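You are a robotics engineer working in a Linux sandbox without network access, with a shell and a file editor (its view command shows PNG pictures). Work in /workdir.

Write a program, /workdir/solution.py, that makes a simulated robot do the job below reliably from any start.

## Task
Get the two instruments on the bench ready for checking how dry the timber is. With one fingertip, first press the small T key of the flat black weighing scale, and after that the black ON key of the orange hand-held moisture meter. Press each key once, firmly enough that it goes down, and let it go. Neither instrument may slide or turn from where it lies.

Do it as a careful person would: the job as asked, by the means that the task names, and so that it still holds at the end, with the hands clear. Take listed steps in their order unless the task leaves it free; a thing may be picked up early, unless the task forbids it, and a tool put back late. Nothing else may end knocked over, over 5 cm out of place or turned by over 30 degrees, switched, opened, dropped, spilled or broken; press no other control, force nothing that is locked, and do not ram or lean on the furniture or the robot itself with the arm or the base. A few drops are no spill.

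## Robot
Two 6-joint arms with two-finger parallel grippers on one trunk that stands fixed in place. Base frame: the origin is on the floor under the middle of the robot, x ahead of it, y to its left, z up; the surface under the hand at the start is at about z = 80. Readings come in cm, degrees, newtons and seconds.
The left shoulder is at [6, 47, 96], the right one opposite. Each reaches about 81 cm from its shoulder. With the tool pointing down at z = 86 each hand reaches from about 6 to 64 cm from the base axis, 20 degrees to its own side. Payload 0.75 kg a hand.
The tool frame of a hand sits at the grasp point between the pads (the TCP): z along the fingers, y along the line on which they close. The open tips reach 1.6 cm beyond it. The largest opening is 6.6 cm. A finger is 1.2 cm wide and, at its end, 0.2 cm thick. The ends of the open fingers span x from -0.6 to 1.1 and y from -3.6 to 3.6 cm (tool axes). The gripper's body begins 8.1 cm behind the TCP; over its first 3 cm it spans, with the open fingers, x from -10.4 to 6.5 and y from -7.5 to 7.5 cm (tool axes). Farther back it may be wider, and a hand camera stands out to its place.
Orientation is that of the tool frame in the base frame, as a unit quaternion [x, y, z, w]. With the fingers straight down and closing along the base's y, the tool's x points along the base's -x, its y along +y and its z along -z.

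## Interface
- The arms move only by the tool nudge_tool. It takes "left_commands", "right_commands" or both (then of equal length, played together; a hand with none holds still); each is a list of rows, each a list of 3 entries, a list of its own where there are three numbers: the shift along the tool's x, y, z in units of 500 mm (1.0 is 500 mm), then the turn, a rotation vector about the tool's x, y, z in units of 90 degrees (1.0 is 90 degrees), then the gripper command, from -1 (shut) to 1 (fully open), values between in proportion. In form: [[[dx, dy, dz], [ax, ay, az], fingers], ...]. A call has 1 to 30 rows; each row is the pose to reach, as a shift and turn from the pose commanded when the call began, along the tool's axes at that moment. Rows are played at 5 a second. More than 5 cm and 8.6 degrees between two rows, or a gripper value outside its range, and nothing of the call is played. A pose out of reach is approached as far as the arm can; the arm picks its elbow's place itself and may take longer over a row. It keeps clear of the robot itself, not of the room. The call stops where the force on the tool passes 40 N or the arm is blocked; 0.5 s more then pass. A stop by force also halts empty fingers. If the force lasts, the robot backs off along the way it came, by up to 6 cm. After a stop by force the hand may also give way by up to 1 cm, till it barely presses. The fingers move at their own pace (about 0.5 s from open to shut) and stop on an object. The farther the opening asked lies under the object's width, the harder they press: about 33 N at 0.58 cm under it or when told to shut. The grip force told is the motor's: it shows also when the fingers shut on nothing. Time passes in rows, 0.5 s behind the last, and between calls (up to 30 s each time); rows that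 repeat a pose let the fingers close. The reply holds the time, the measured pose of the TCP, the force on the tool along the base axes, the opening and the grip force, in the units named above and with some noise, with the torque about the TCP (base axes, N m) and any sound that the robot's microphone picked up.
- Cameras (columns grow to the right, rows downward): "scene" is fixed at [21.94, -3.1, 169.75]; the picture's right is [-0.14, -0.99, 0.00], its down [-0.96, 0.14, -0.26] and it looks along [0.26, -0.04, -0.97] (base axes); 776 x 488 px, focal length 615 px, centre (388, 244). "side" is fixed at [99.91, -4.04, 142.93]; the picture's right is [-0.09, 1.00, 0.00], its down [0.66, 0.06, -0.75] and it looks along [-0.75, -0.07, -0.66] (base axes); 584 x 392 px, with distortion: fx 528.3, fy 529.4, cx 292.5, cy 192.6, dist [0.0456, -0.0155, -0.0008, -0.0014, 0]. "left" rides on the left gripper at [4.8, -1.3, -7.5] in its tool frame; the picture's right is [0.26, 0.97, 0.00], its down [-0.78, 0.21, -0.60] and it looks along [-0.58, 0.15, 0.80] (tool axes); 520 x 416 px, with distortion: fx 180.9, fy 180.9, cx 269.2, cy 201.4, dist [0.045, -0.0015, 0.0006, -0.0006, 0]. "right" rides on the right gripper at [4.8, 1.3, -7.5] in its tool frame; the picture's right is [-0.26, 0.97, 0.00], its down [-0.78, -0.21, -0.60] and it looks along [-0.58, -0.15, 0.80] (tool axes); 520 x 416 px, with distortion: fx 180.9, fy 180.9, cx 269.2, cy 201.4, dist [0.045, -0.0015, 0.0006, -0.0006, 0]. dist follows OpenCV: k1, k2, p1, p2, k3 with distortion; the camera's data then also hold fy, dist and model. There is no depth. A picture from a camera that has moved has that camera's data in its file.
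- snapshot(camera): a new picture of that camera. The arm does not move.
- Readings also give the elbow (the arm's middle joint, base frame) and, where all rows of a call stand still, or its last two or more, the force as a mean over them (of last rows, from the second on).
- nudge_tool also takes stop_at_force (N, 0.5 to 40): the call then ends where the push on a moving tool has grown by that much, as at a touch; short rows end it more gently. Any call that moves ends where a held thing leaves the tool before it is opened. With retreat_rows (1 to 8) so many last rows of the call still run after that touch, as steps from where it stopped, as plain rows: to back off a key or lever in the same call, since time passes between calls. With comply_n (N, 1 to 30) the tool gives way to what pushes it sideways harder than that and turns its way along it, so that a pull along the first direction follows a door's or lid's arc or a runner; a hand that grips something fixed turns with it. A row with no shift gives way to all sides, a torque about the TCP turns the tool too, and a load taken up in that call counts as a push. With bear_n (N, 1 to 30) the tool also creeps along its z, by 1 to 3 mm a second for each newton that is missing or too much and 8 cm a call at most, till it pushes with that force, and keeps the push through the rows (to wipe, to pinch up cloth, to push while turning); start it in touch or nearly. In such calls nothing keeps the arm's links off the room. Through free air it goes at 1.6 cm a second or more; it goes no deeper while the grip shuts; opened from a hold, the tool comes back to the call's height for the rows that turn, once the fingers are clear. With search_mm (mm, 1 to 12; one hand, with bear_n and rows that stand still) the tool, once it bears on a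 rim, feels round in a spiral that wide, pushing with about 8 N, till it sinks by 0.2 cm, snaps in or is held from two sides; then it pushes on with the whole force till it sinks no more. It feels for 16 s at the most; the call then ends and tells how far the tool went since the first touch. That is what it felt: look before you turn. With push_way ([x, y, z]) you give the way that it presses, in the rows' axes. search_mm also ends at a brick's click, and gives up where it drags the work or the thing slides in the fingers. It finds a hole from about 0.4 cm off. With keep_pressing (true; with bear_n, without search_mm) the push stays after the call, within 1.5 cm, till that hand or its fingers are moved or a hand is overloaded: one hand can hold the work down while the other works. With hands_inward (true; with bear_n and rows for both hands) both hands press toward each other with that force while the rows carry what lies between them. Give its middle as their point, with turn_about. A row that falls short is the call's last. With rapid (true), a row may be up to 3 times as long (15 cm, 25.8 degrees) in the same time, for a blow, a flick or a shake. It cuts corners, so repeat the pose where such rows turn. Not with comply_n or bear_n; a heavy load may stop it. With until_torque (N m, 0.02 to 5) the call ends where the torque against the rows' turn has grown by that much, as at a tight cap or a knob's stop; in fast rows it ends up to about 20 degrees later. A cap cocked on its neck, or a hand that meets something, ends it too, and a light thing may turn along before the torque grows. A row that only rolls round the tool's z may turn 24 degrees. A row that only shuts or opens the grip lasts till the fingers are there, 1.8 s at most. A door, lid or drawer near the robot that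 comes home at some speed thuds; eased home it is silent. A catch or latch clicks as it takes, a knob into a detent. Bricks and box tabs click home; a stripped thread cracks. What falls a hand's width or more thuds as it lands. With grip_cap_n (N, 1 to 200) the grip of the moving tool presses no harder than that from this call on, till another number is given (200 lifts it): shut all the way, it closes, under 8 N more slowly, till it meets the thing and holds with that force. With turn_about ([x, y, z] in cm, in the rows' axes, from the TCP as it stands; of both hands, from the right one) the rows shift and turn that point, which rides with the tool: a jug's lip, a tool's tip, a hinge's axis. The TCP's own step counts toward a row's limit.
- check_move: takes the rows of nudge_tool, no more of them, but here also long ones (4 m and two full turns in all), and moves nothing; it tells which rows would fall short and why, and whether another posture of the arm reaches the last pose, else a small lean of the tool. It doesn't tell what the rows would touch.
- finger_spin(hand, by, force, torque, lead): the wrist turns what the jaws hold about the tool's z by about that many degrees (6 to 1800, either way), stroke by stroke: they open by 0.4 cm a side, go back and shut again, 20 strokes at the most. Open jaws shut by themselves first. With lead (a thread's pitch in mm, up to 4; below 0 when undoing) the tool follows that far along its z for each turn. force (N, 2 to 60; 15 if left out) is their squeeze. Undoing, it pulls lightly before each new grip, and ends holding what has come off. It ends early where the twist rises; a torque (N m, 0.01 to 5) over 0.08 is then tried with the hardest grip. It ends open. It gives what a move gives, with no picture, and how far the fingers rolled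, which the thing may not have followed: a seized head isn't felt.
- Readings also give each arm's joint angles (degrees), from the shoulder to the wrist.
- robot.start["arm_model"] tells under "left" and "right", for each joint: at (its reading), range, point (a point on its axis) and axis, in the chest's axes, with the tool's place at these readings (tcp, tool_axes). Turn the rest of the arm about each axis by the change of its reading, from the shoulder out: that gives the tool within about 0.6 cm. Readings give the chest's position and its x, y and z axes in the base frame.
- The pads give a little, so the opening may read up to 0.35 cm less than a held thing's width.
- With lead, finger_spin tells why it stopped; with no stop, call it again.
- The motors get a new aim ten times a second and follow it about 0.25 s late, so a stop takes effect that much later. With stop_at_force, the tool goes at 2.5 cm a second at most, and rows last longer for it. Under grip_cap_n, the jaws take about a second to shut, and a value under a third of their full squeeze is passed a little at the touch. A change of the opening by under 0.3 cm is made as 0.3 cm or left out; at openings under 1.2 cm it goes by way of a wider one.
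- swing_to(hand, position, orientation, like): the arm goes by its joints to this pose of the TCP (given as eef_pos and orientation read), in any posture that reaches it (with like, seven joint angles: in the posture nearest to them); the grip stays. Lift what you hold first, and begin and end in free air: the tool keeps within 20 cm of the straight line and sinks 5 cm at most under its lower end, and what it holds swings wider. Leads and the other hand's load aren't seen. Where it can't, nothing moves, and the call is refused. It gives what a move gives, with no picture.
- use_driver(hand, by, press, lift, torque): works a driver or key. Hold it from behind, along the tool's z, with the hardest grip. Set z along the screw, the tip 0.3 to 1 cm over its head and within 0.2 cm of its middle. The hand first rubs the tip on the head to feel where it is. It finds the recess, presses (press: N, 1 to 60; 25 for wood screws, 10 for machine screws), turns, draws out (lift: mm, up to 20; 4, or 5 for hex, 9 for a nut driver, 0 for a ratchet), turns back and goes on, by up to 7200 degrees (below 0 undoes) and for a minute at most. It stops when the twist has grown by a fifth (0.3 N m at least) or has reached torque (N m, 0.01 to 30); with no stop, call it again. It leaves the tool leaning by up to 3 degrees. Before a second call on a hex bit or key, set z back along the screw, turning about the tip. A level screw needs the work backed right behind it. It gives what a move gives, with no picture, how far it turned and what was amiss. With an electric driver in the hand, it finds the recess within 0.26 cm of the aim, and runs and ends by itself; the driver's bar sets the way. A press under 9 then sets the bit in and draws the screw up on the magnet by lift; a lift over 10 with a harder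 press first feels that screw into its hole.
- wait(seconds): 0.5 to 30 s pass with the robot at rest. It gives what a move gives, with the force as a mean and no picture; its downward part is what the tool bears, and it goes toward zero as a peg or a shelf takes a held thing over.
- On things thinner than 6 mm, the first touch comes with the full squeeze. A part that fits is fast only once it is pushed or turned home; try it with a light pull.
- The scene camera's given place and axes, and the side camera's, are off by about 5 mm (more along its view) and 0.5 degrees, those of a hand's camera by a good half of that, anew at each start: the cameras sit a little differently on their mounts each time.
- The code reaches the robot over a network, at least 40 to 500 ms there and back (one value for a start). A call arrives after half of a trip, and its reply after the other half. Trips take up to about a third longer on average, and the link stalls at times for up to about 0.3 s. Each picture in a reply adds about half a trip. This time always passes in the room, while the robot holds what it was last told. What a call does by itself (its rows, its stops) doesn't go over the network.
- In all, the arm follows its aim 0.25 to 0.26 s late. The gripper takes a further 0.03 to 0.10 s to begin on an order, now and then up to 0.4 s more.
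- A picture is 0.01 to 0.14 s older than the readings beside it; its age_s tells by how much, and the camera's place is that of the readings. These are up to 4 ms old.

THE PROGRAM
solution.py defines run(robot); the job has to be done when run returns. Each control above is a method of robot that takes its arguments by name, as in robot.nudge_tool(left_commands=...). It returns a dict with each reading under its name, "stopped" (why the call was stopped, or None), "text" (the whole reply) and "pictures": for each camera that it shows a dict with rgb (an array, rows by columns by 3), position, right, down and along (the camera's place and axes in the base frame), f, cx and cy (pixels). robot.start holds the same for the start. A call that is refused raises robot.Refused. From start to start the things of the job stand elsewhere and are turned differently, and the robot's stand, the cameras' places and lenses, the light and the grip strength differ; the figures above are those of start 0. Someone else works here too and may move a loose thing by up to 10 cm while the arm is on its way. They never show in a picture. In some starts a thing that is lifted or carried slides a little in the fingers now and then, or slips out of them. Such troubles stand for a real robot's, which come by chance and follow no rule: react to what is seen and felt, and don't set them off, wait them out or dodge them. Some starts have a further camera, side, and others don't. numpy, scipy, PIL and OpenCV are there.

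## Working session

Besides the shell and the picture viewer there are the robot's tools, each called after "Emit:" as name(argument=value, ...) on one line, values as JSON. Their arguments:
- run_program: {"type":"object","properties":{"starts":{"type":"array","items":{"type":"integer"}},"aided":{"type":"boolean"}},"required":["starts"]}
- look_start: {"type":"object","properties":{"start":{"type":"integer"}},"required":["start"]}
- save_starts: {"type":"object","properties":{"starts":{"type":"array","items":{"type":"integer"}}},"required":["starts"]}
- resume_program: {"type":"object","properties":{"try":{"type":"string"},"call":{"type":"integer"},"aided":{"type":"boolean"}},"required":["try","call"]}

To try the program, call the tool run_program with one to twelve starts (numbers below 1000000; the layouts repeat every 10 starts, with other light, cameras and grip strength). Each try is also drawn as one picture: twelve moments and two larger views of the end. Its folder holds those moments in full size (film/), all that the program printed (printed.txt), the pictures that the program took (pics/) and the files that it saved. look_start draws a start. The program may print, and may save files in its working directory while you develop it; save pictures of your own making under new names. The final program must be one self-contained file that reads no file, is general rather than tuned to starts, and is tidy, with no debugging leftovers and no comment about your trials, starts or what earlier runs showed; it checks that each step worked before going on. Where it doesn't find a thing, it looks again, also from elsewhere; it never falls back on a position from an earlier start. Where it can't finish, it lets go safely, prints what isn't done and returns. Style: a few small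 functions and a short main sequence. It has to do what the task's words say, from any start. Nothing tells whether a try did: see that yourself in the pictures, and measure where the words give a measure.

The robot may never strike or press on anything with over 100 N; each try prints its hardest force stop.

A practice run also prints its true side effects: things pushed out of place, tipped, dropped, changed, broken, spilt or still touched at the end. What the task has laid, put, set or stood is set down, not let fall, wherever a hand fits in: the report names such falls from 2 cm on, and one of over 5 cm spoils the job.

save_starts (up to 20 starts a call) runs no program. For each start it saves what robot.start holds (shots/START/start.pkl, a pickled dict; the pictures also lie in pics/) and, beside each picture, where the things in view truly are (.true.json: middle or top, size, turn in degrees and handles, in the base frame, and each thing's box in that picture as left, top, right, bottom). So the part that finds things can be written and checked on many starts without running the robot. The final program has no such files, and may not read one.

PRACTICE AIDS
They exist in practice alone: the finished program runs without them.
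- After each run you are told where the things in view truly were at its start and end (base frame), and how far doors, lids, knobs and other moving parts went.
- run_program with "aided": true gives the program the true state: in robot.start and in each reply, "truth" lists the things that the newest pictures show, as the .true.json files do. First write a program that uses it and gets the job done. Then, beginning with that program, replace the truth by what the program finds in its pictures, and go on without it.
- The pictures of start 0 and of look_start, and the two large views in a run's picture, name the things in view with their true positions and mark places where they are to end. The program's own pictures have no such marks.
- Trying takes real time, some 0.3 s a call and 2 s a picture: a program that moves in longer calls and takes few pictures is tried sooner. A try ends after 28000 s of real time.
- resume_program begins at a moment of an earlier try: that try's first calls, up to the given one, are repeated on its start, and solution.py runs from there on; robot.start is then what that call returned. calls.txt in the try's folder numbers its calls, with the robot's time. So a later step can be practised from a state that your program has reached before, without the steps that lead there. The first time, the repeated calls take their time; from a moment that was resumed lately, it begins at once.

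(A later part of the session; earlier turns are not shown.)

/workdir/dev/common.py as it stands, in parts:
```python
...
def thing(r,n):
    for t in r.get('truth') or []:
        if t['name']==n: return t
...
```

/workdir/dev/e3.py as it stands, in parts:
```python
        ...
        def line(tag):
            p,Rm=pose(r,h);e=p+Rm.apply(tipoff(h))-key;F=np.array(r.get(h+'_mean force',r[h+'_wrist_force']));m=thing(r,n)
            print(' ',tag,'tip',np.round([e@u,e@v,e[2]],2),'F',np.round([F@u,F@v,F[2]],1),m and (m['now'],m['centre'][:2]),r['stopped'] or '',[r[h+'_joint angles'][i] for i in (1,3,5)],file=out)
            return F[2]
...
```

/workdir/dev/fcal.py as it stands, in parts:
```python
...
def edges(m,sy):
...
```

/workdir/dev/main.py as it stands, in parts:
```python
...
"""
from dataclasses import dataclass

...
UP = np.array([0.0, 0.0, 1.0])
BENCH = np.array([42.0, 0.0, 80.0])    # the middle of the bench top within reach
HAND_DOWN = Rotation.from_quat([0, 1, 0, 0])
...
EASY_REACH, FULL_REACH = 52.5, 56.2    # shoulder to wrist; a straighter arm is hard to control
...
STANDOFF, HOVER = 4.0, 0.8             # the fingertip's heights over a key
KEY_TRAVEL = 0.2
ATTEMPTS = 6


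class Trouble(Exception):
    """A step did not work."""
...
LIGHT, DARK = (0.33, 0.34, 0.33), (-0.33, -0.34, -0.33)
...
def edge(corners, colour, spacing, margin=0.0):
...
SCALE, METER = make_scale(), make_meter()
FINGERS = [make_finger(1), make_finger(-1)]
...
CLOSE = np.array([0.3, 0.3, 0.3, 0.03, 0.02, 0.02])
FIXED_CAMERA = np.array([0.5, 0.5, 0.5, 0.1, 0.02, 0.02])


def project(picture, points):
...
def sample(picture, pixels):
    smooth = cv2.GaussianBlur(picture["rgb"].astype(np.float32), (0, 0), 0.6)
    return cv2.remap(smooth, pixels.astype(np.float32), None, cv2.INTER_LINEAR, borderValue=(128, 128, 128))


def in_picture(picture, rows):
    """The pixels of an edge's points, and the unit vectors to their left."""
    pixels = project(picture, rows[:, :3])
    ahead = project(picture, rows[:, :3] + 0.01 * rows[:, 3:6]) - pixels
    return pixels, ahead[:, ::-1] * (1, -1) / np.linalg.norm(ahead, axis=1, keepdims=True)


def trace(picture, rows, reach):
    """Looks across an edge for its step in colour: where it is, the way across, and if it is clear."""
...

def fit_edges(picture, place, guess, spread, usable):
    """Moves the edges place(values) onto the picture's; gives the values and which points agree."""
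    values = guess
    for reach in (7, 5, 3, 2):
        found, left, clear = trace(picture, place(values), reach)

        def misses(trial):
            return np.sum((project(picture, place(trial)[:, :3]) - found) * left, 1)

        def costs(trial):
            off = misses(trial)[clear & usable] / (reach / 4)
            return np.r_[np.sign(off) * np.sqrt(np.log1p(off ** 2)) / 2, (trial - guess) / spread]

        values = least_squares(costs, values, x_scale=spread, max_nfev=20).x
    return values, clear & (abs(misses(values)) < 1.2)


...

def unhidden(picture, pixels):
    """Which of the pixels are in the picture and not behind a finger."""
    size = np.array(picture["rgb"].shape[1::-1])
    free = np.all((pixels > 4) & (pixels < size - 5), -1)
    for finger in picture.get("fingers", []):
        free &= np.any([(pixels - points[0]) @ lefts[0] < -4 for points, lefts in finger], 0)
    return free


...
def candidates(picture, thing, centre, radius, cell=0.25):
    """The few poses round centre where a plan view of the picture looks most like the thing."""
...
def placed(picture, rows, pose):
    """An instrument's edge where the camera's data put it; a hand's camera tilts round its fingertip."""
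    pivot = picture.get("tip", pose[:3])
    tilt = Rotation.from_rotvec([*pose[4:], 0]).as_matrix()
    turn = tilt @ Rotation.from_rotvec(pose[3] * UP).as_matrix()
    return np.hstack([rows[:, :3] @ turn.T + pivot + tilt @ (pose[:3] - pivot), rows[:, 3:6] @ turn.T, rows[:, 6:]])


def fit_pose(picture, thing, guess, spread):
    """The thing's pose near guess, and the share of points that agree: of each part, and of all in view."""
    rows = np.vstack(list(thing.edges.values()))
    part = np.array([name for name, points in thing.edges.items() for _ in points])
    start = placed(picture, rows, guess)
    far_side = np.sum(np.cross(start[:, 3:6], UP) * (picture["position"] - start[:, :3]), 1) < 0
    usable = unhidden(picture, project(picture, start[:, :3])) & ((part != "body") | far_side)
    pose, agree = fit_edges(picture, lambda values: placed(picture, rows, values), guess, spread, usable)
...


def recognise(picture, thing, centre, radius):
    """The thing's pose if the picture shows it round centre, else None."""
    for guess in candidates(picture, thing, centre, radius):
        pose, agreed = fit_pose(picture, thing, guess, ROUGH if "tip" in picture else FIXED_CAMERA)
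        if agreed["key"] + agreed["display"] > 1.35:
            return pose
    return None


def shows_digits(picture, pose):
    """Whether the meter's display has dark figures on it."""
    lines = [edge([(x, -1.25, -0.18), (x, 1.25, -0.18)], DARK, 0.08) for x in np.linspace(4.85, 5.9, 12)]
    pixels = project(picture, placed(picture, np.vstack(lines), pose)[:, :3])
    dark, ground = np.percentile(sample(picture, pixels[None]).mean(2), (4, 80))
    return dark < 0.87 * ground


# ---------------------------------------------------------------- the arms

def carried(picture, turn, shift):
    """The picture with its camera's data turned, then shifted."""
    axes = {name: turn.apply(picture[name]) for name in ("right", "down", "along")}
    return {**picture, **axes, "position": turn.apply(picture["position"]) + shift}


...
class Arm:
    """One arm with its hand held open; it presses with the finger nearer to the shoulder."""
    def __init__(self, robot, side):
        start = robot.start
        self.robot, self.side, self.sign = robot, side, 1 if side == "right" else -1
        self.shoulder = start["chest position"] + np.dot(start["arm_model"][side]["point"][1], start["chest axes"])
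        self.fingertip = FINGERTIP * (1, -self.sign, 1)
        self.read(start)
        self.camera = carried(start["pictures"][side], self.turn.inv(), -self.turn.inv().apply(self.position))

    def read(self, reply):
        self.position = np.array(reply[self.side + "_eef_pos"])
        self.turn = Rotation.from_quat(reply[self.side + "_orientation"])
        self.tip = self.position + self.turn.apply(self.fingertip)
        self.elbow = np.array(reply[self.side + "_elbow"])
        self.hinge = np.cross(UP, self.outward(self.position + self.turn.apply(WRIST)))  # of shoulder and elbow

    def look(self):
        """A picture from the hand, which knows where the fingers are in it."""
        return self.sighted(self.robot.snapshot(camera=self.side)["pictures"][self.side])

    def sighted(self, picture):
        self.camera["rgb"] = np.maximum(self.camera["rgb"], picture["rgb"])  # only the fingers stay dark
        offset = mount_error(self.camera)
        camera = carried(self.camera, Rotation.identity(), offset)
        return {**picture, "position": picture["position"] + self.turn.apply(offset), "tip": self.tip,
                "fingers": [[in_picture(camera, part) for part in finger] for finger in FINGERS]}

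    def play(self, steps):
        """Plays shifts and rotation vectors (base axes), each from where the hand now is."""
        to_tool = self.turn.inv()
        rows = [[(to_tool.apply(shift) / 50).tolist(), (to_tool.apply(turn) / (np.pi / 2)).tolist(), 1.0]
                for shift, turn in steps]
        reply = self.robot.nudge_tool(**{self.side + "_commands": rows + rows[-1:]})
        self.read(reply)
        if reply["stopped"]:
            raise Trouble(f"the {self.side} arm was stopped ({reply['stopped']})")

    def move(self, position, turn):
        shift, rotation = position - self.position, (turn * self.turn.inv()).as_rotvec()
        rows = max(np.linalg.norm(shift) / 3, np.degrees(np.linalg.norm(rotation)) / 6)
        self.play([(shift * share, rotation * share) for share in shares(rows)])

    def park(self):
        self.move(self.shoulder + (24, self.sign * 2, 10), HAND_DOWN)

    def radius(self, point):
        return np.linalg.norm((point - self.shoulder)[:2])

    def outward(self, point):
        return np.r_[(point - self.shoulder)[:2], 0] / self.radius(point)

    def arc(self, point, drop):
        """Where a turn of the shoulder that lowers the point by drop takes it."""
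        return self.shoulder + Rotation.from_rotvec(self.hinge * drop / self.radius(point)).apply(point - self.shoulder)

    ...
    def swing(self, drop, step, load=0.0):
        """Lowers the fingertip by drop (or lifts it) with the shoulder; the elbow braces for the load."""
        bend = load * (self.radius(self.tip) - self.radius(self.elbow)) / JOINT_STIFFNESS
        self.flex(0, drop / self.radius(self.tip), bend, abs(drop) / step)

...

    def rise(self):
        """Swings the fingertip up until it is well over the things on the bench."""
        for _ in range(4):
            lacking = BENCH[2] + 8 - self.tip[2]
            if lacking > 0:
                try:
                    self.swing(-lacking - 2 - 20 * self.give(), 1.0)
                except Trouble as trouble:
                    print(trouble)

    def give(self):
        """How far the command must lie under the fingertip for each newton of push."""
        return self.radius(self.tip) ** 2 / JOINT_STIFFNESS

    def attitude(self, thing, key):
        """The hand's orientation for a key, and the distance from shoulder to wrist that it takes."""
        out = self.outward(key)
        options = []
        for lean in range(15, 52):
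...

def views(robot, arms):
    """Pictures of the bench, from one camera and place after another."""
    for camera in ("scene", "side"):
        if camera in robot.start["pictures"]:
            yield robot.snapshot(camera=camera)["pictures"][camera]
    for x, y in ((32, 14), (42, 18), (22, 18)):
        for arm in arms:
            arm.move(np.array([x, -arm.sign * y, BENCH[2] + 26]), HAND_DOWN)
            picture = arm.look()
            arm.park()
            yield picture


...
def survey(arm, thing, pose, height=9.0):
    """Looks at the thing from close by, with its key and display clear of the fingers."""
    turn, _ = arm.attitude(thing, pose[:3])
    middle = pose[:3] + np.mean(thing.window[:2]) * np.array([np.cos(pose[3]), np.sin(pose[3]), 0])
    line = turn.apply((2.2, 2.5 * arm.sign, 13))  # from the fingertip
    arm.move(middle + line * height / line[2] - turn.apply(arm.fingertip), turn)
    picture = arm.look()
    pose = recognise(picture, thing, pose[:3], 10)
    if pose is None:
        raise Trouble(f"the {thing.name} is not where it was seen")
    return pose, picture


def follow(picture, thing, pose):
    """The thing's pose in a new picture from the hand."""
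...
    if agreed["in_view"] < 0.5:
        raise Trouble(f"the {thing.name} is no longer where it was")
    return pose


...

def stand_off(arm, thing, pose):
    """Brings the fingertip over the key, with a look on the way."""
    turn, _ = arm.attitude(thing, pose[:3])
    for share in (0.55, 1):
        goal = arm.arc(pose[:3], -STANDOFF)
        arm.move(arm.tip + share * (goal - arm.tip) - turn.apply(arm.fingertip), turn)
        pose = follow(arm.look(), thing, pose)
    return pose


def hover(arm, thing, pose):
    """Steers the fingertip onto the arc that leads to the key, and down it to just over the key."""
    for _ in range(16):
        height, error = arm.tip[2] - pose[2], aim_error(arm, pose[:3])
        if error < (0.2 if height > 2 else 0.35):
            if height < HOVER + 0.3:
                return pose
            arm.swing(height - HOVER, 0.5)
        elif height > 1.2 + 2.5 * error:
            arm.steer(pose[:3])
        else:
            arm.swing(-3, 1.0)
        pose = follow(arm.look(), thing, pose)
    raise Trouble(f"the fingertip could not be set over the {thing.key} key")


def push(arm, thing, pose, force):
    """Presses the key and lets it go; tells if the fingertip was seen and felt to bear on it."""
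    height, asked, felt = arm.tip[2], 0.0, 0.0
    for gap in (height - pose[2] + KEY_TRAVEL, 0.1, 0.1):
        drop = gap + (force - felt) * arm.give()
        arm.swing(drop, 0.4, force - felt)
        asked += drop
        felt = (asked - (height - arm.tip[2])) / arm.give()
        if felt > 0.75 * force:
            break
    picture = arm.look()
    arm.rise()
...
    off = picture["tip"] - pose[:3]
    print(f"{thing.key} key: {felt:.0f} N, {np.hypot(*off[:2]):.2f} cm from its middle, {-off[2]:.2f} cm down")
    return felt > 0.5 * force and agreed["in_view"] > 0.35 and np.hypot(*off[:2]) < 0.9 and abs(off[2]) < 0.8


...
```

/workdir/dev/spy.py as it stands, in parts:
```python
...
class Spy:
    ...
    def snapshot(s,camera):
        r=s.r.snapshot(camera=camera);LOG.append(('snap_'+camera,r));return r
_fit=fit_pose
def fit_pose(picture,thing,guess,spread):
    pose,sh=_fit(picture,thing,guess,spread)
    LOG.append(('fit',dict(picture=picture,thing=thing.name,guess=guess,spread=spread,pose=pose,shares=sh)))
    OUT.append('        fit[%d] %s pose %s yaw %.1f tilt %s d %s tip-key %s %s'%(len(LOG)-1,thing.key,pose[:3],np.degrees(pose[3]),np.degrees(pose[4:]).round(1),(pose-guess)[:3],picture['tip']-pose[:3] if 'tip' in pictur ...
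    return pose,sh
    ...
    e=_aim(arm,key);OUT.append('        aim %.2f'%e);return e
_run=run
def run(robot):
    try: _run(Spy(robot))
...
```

View /workdir/m.png

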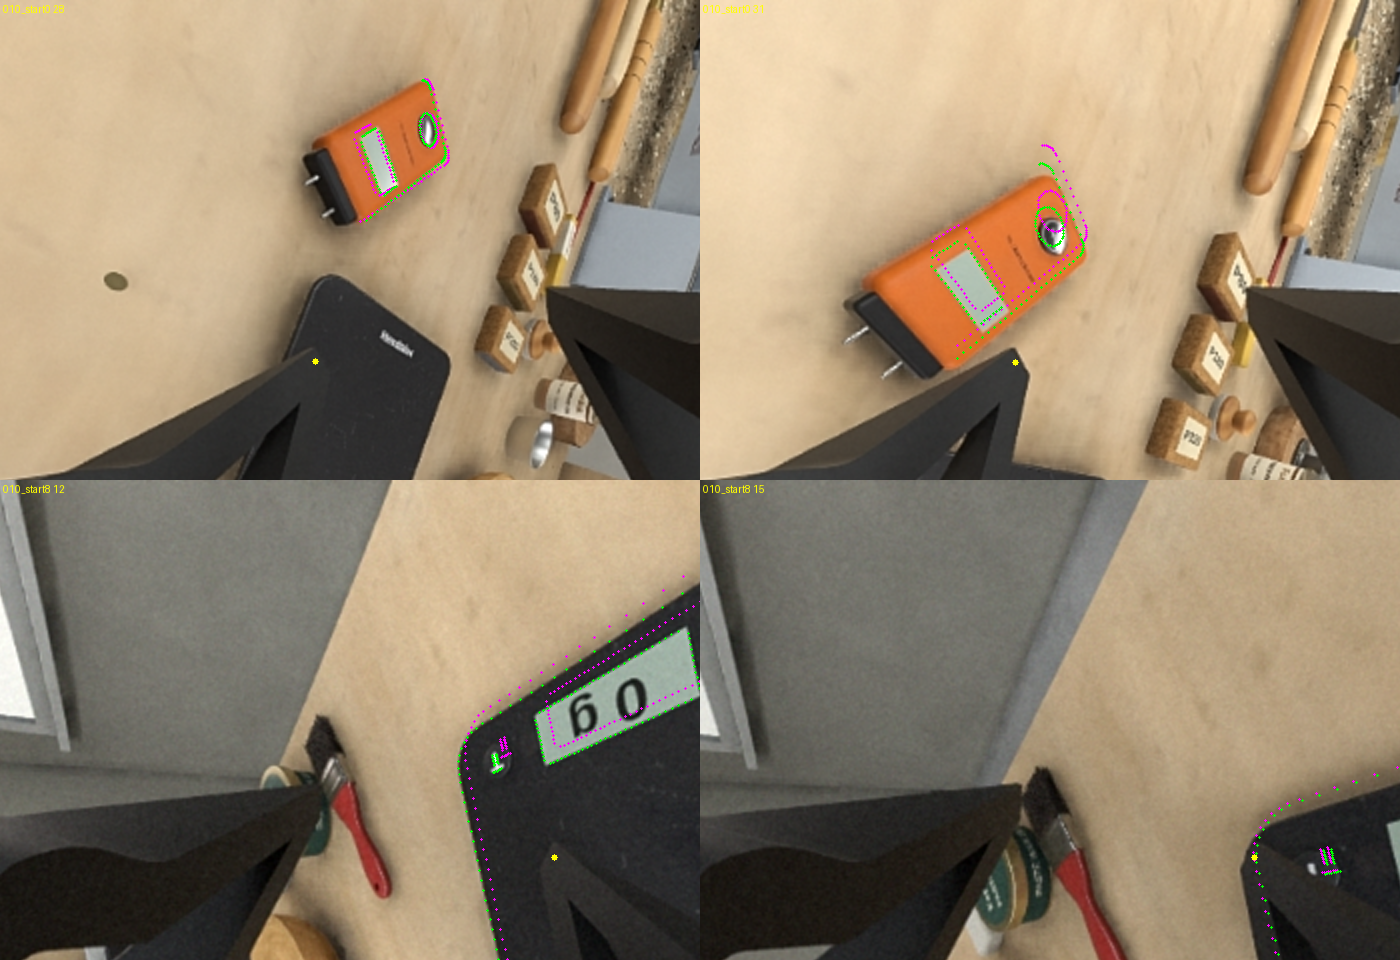

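```bash
cd /workdir && python3 - <<'E'
s=open('dev/main.py').read()
def rep(a,b,new):
    global s
    s=s[:s.index(a)]+new+s[s.index(b):]
rep('def fit_edges','def unhidden','''def best_shift(picture, rows, axes, slack):
    """The shift along two axes, up to slack, that lays the edges on the strongest steps in colour."""
    steps = np.linspace(-slack, slack, 13)
    shifts = np.array([a * axes[0] + b * axes[1] for a in steps for b in steps])
    pixels, left = project(picture, rows[:, :3] + shifts[:, None]), in_picture(picture, rows)[1]
    step = np.sum((sample(picture, pixels + 2 * left) - sample(picture, pixels - 2 * left)) * rows[:, 6:], -1)
    return shifts[np.clip(step, -40, 40).sum(1).argmax()]


def fit_edges(picture, place, guess, spread, usable):
    """Moves the edges place(values) onto the picture's; gives the values and which points agree."""
    values = guess
    for reach in (7, 5, 3, 2):
        found, left, clear = trace(picture, place(values), reach)

        def misses(trial):
            return np.sum((project(picture, place(trial)[:, :3]) - found) * left, 1)

        def costs(trial):
            off = misses(trial)[clear & usable] / (reach / 4)
            return np.r_[np.sign(off) * np.sqrt(np.log1p(off ** 2)) / 2, (trial - guess) / spread]

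        values = least_squares(costs, values, x_scale=spread, max_nfev=20).x
    return values, clear & (abs(misses(values)) < 1.2)


def mount_error(picture):
    """How far a hand camera (in tool axes) sits from its given place, by its view of the fingertips."""
    rows = np.vstack([part for finger in FINGERS for part in finger])
    guess = best_shift(picture, rows, (picture["right"], picture["down"]), 1.0)
    shift, agree = fit_edges(picture, lambda shift: rows + np.r_[shift, np.zeros(6)], guess, np.full(3, 0.5), True)
    if min(half.mean() for half in np.split(agree, 2)) < 0.6:
        raise Trouble("the fingertips cannot be made out")
    return -shift


''')
rep('def fit_pose','def recognise','''def in_view(picture, rows, part):
    """Which points of an instrument's edges show; of its body, only the far side stands against the bench."""
    far_side = np.sum(np.cross(rows[:, 3:6], UP) * (picture["position"] - rows[:, :3]), 1) < 0
    return unhidden(picture, project(picture, rows[:, :3])) & ((part != "body") | far_side)


def fit_pose(picture, thing, guess, spread, slack=0.0):
    """The thing's pose near guess, and the share of points that agree: of each part, and of all in view."""
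    rows = np.vstack(list(thing.edges.values()))
    part = np.array([name for name, points in thing.edges.items() for _ in points])

    def place(pose):
        return placed(picture, rows, pose)

    if slack:
        guess = guess + np.r_[best_shift(picture, place(guess), np.eye(3), slack), 0, 0, 0]
    usable = in_view(picture, place(guess), part)
    pose, agree = fit_edges(picture, place, guess, spread, usable)
    agreed = {name: (agree & usable)[part == name].mean() for name in thing.edges}
    return pose, dict(agreed, in_view=agree[usable].sum() / max(usable.sum(), 20))


''')
s=s.replace('''    line = turn.apply((2.2, 2.5 * arm.sign, 13))  # from the fingertip
    arm.move(middle + line * height / line[2] - turn.apply(arm.fingertip), turn)
''','''    arm.move(middle + height * (UP - 0.7 * arm.outward(middle)) - turn.apply(arm.fingertip + (2, 0, 0)), turn)
''')
s=s.replace('''def follow(picture, thing, pose):''','''def follow(picture, thing, pose, slack=0.0):''').replace('''    pose, agreed = fit_pose(picture, thing, pose, CLOSE)
    if agreed''','''    pose, agreed = fit_pose(picture, thing, pose, CLOSE, slack)
    if agreed''')
rep('def stand_off','def hover','''def stand_off(arm, thing, pose):
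    """Brings the fingertip over the key, but aside enough to leave it in view."""
    turn, _ = arm.attitude(thing, pose[:3])
    for share in (0.55, 1):
        goal = arm.arc(pose[:3], -STANDOFF) - turn.apply((1.2, 0, 0))
        arm.move(arm.tip + share * (goal - arm.tip) - turn.apply(arm.fingertip), turn)
        pose = follow(arm.look(), thing, pose, slack=1.2)
    return pose


''')
open('dev/main.py','w').write(s)
s=open('dev/spy.py').read()
s=s.replace('def fit_pose(picture,thing,guess,spread):','def fit_pose(picture,thing,guess,spread,slack=0.0):').replace('_fit(picture,thing,guess,spread)','_fit(picture,thing,guess,spread,slack)').replace('spread=spread,','spread=spread,slack=slack,')
open('dev/spy.py','w').write(s)
E
cat dev/main.py dev/spy.py > solution.py && python3 - <<'E'
import sys,pickle,time,numpy as np
sys.path.insert(0,'/workdir/dev'); import main as M
np.set_printoptions(precision=2,suppress=True,linewidth=200)
for run,i in (('010_start0',31),('010_start8',15),('010_start8',12)):
    f=pickle.load(open(f'/workdir/runs/{run}/log.pkl','rb'))[i][1];T=M.SCALE if f['thing']=='scale' else M.METER
    t=time.time();p,a=M.fit_pose(f['picture'],T,f['guess'],M.CLOSE,1.2);print(p-f['guess'],a,time.time()-t)
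E
```

```text
[ 0.8  -0.63 -0.33 -0.02 -0.02 -0.  ] {'key': np.float64(1.0), 'display': np.float64(1.0), 'body': np.float64(0.94), 'in_view': np.float64(1.0)} 0.05021262168884277
[ 0.76  0.28 -0.04  0.01  0.    0.  ] {'key': np.float64(0.0), 'display': np.float64(0.6875), 'body': np.float64(0.11594202898550725), 'in_view': np.float64(1.0)} 0.03587079048156738
[ 0.79  0.23 -0.04  0.01  0.   -0.01] {'key': np.float64(1.0), 'display': np.float64(1.0), 'body': np.float64(0.5144927536231884), 'in_view': np.float64(1.0)} 0.033120155334472656
```

```bash
cd /workdir && python3 - <<'E'
s=open('dev/main.py').read()
def rep(a,b,new):
    global s
    s=s[:s.index(a)]+new+(s[s.index(b):] if b else '')
s=s.replace('from dataclasses import dataclass','from contextlib import suppress\nfrom dataclasses import dataclass')
s=s.replace('''FIXED_CAMERA = np.array([0.5, 0.5, 0.5, 0.1, 0.02, 0.02])
''','').replace('ROUGH if "tip" in picture else FIXED_CAMERA','ROUGH')
s=s.replace('''    if min(half.mean() for half in np.split(agree, 2)) < 0.6:
        raise Trouble("the fingertips cannot be made out")
    return -shift
''','''    return -shift, min(half.mean() for half in np.split(agree, 2))
''').replace('''    """How far a hand camera (in tool axes) sits from its given place, by its view of the fingertips."""''','''    """How far a hand camera (in tool axes) sits from its given place, by its view of the fingertips,
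    and the share of their outline that agrees."""''')
rep('def shows_digits','# ---------------------------------------------------------------- the arms','''def figure_contrast(picture, pose):
    """How much darker than their ground the strokes on the meter's display are."""
    lines = np.array([edge([(x, -1.35, -0.18), (x, 1.35, -0.18)], DARK, 0.07) for x in np.arange(4.8, 6.0, 0.07)])
    points = placed(picture, np.vstack(lines), pose)[:, :3].reshape(len(lines), -1, 3)
    grey = sample(picture, project(picture, points)).mean(2)
    strokes = cv2.morphologyEx(grey, cv2.MORPH_BLACKHAT, np.ones((1, 11)))
    return np.percentile(strokes[:, 5:-5], 90) / np.median(grey)


''')
rep('    def look(self)','    def play','''    def look(self):
        """A picture from the hand, which knows where the fingers are in it."""
        picture = self.robot.snapshot(camera=self.side)["pictures"][self.side]
        self.camera["rgb"] = np.maximum(self.camera["rgb"], picture["rgb"])  # only the fingers stay dark
        offset, trust = mount_error(self.camera)
        if trust > self.trust:
            self.offset, self.trust = offset, trust
        camera = carried(self.camera, Rotation.identity(), self.offset)
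        return {**picture, "position": picture["position"] + self.turn.apply(self.offset), "tip": self.tip,
                "fingers": [[in_picture(camera, part) for part in finger] for finger in FINGERS]}

''')
s=s.replace('''-self.turn.inv().apply(self.position))
''','''-self.turn.inv().apply(self.position))
        self.offset, self.trust = np.zeros(3), 0.0
''')
rep('    def park(self)','    def radius','')
rep('    def rise(self)','    def give','''    def rise(self):
        """Swings the fingertip up until it is well over the things on the bench."""
        for _ in range(4):
            lacking = BENCH[2] + 8 - self.tip[2]
            if lacking > 0:
                with suppress(Trouble):
                    self.swing(-lacking - 2 - 20 * self.give(), 1.0)

    def park(self):
        """Lifts the hand and takes it to the side, out of the fixed cameras' way."""
        home = self.shoulder + (24, 2 * self.sign, 10)
        for _ in range(3):
            if np.linalg.norm(self.position - home) > 4:
                self.rise()
                with suppress(Trouble):
                    self.move(home, HAND_DOWN)

''')
rep('def views','def follow','''def withdraw(arms):
    for arm in arms:
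        arm.park()


def views(robot, arms):
    """Pictures of the bench, from one camera and place after another."""
    withdraw(arms)
    for x, y in ((32, 14), (42, 18), (22, 18)):
        for camera in ("scene", "side"):
            if camera in robot.start["pictures"]:
                yield robot.snapshot(camera=camera)["pictures"][camera]
        for arm in arms:
            arm.move(np.array([x, -arm.sign * y, BENCH[2] + 24]), HAND_DOWN)
            picture = arm.look()
            arm.park()
            yield picture


def locate(robot, arms, thing):
    """The first picture of the bench that shows the thing, and its rough pose."""
    for picture in views(robot, arms):
        pose = recognise(picture, thing, BENCH + thing.key_height * UP, 32)
        if pose is not None:
            return picture, pose
    raise Trouble(f"the {thing.name} is not to be seen")


def survey(arm, thing, pose, height):
    """A picture from close by, with the thing's key and display clear of the fingers, and its pose."""
    turn, _ = arm.attitude(thing, pose[:3])
    middle = pose[:3] + np.mean(thing.window[:2]) * np.array([np.cos(pose[3]), np.sin(pose[3]), 0])
    arm.move(middle + height * (UP - 0.7 * arm.outward(middle)) - turn.apply(arm.fingertip + (2, 0, 0)), turn)
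    picture = arm.look()
    pose = recognise(picture, thing, pose[:3], 10)
    if pose is None:
        raise Trouble(f"the {thing.name} is not where it was seen")
    return picture, pose


''')
s=s.replace('''    turn, _ = arm.attitude(thing, pose[:3])
    for share in (0.55, 1):''','''    turn, reach = arm.attitude(thing, pose[:3])
    if reach > FULL_REACH + 0.5:
        raise Trouble(f"the {thing.key} key is too far for the {arm.side} arm")
    for share in (0.55, 1):''')
s=s.replace('''    for _ in range(16):
        height, error''','''    if arm.trust < 0.6:
        raise Trouble("the hand's camera cannot make out the fingertips")
    for _ in range(16):
        height, error''')
rep('def push',None,'''def line_up(robot, arms, thing, pose):
    """Sets the first arm's fingertip just over the key, looking for the thing anew where that fails.
    The arms change places only if the first cannot do it and the other is nearer."""
    for attempt, height in enumerate(SURVEY_HEIGHTS):
        try:
            if attempt:
                _, pose = locate(robot, arms, thing)
            if attempt >= 3 or arms[0].attitude(thing, pose[:3])[1] > FULL_REACH:
                arms.sort(key=lambda arm: arm.radius(pose[:3]))
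                arms[1].park()
            _, pose = survey(arms[0], thing, pose, height)
            return hover(arms[0], thing, stand_off(arms[0], thing, pose))
        except Trouble as trouble:
            print(f"Looking again: {trouble}.")
    raise Trouble(f"no fingertip could be set over the {thing.key} key")


def bear_down(arm, depth, force):
    """Swings down by depth and on until the fingertip pushes with that force; gives the push felt."""
    height, asked, felt = arm.tip[2], 0.0, 0.0
    for gap in (depth, 0.1, 0.1):
        drop = gap + (force - felt) * arm.give()
        try:
            arm.swing(drop, 0.4, force - felt)
        except Trouble:  # a stop by force: it pushes hard enough
            return force
        asked += drop
        felt = (asked - (height - arm.tip[2])) / arm.give()
        if felt > 0.75 * force:
            break
    return felt


def press(arm, thing, pose, force):
    """Presses the key and lets it go; tells if the fingertip was seen and felt to bear on it."""
    felt = bear_down(arm, arm.tip[2] - pose[2] + KEY_TRAVEL, force)
    picture = arm.look()
    arm.rise()
    pose, agreed = fit_pose(picture, thing, pose, CLOSE)
    off = picture["tip"] - pose[:3]
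    print(f"{thing.key} key: pushed with about {felt:.0f} N, {np.hypot(*off[:2]):.1f} cm from its middle.")
    return felt > 0.5 * force and agreed["in_view"] > 0.3 and np.hypot(*off[:2]) < 1.1 and abs(off[2]) < 0.8


def meter_is_on(robot, arms, pose):
    """Whether the meter's display shows figures; glare may hide them, so it takes several views to say no."""
    for height in SURVEY_HEIGHTS[:2]:
        with suppress(Trouble):
            if figure_contrast(*survey(arms[0], METER, pose, height)) > FIGURES:
                return True
    return figure_contrast(*locate(robot, arms, METER)) > FIGURES


def operate(robot, arms, thing, pose):
    """Presses the thing's key once; a further, harder press follows only one that did not take."""
    for force in thing.force * np.array([1.0, 1.5, 2.2]):
        pose = line_up(robot, arms, thing, pose)
        pressed = press(arms[0], thing, pose, force)
        if meter_is_on(robot, arms, pose) if thing is METER else pressed:
            return
    raise Trouble(f"the {thing.key} key did not take the press")


def run(robot):
    arms, todo = [Arm(robot, "left"), Arm(robot, "right")], [SCALE, METER]
    try:
        scale, meter = (locate(robot, arms, thing)[1] for thing in todo)
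        arms.sort(key=lambda arm: max(arm.radius(scale[:3]), arm.radius(meter[:3]) + 4))  # the meter is the lighter
        for pose in (scale, meter):
            operate(robot, arms, todo[0], pose)
            todo.pop(0)
        print("Done: both keys pressed, and the meter is on.")
    except (Trouble, robot.Refused) as trouble:
        print(f"Not done: {' and '.join(f'the {thing.key} key of the {thing.name}' for thing in todo)} ({trouble}).")
    withdraw(arms)
''')
s=s.replace("ATTEMPTS = 6\n","SURVEY_HEIGHTS = (9, 12, 8, 10, 13, 9)  # one for each attempt at a key\nFIGURES = 0.07                         # the least contrast of figures on the meter's display\n")
open('dev/main.py','w').write(s)
s=open('dev/spy.py').read()
s=s.replace("_run=run\n","""_fc=figure_contrast
def figure_contrast(p,q):
    e=_fc(p,q);OUT.append('        contrast %.3f'%e);return e
_me=mount_error
def mount_error(p):
    e=_me(p);OUT.append('        mount %s %.2f'%e);return e
_run=run
""")
open('dev/spy.py','w').write(s)
E
cat dev/main.py dev/spy.py > solution.py && python3 -c "import solution"
cat > dev/t5.py <<'E'
import sys,pickle,json,glob,numpy as np
sys.path.insert(0,'dev'); import main as M
from multiprocessing import Pool
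import cv2; cv2.setNumThreads(1)
np.set_printoptions(precision=2,suppress=True,linewidth=200)
K={0:((56.5,-23.6),(46,8.2)),1:((51.5,-18.6),(34.8,6.5)),2:((23.2,-16),(43.4,9.5)),3:((28,-16.6),(37.7,4.1)),4:((40.2,-10.8),(42,19.8)),5:((33.7,-3.8),(38.3,15.3)),6:((51.5,-23.6),(34.8,2.9)),7:((51.1,-8.9),(37.3,2.6)),8:((35.7,-16.2),(34,18.2)),9:((51.5,-23.6),(38.3,11.6))}
def one(a):
    i,cam=a
    s=pickle.load(open(f'shots/{i}/start.pkl','rb'));p=s['pictures'][cam];out=[]
    for T,k in zip((M.SCALE,M.METER),K[i%10]):
        for g in M.candidates(p,T,M.BENCH+T.key_height*M.UP,32):
            q,ag=M.fit_pose(p,T,g,M.ROUGH);err=np.linalg.norm(q[:2]-k)
            out.append((cam,i,T.key,err,ag['key'],ag['display'],ag['in_view'],M.figure_contrast(p,q) if T is M.METER else 0))
    return out
if __name__=='__main__':
    R=sum(Pool(4).map(one,[(i,c) for c in ('scene','side','left','right') for i in range(20)]),[])
    for cam in ('scene','side','left','right'):
        for key in ('T','ON'):
            r=[x for x in R if x[0]==cam and x[2]==key]
            best=[max([x[4]+x[5] for x in r if x[1]==i and x[3]<4] or [0]) for i in range(20)]
            print(cam,key,'true',' '.join('%.1f'%b for b in best),'| false max',np.sort([x[4]+x[5] for x in r if x[3]>=4])[-3:],'err max %.1f'%max([x[3] for x in r if x[4]+x[5]>1.35] or [0]), 'blank contrast max %.3f'%max([x[7] for x in r if x[4]+x[5]>1.35] or [0]))
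E
nproc; time python3 dev/t5.py
```

```text
2
scene T true 2.0 2.0 2.0 2.0 2.0 2.0 2.0 2.0 2.0 2.0 2.0 2.0 2.0 2.0 2.0 2.0 2.0 2.0 2.0 2.0 | false max [1.  1.  1.1] err max 1.6 blank contrast max 0.000
scene ON true 2.0 2.0 2.0 1.7 2.0 2.0 2.0 2.0 1.6 2.0 2.0 2.0 1.8 2.0 2.0 2.0 1.4 2.0 2.0 2.0 | false max [1.14 1.14 1.14] err max 1.7 blank contrast max 0.251
side T true 2.0 2.0 1.8 2.0 1.9 1.9 1.9 2.0 2.0 2.0 2.0 2.0 0.0 2.0 2.0 2.0 2.0 2.0 2.0 2.0 | false max [1.   1.   1.02] err max 0.9 blank contrast max 0.000
side ON true 2.0 2.0 2.0 2.0 2.0 2.0 2.0 2.0 1.9 2.0 2.0 2.0 2.0 2.0 2.0 2.0 2.0 2.0 2.0 2.0 | false max [1.2  1.23 1.29] err max 0.9 blank contrast max 0.010
left T true 0.0 0.0 0.9 0.0 2.0 2.0 0.0 0.0 1.6 1.0 0.0 0.0 0.0 0.0 1.6 2.0 0.0 0.0 1.7 0.0 | false max [0.93 1.   1.  ] err max 2.4 blank contrast max 0.000
left ON true 1.6 2.0 2.0 2.0 2.0 2.0 2.0 2.0 2.0 2.0 2.0 2.0 2.0 2.0 2.0 2.0 2.0 1.2 2.0 2.0 | false max [1.11 1.12 1.14] err max 2.1 blank contrast max 0.013
right T true 2.0 2.0 0.0 1.3 2.0 2.0 1.3 2.0 2.0 2.0 1.7 2.0 2.0 1.8 2.0 1.6 2.0 2.0 2.0 2.0 | false max [1. 1. 1.] err max 3.4 blank contrast max 0.000
right ON true 2.0 2.0 2.0 1.0 0.0 0.6 0.0 2.0 0.2 0.0 2.0 0.4 0.0 1.0 0.0 2.0 0.0 2.0 0.0 0.0 | false max [0.72 1.03 1.24] err max 3.5 blank contrast max 0.010
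real	2m0.706s
user	3m54.930s
sys	0m2.556s
```

```bash
cd /workdir && sed -i 's/agreed\["display"\] > 1.35/agreed["display"] > 1.45/' dev/main.py && cat dev/main.py dev/spy.py > solution.py && python3 -c "import solution" && cat > dev/sm.py <<'E'
import sys,glob,re,pickle,numpy as np
for run in sorted(sum([glob.glob('runs/%s_*'%a) for a in sys.argv[1:]],[]),key=lambda r:(r[:8],int(r.split('start')[1]))):
    try: L=open(run+'/steps.txt').read().split('\n')
    except FileNotFoundError: continue
    mv=[l for l in L if l.strip() and not l.startswith('        ')]
    F=max(float(re.search(r'\|F\| (\d+)',l).group(1)) for l in mv)
    fits=[l.split() for l in L if 'fit[' in l]
    inv=min(float(f[-1]) for f in fits)
    mo=[float(l.split()[-1]) for l in L if 'mount' in l]
    print(run[5:],'hand',mv[-1].split()[1],'maxF %.0f'%F,'stops',sum('stopped' in l for l in mv),'min in_view %.2f'%inv,'mount first %.2f max %.2f last %.2f'%(mo[0],max(mo),mo[-1]),'steer',sum('steer' in l for l in mv),'contrast',[l.split()[-1] for l in L if 'contrast' in l],'aims',' '.join(l.split()[-1] for l in L if 'aim' in l))
E
```

```text
(no output)
```

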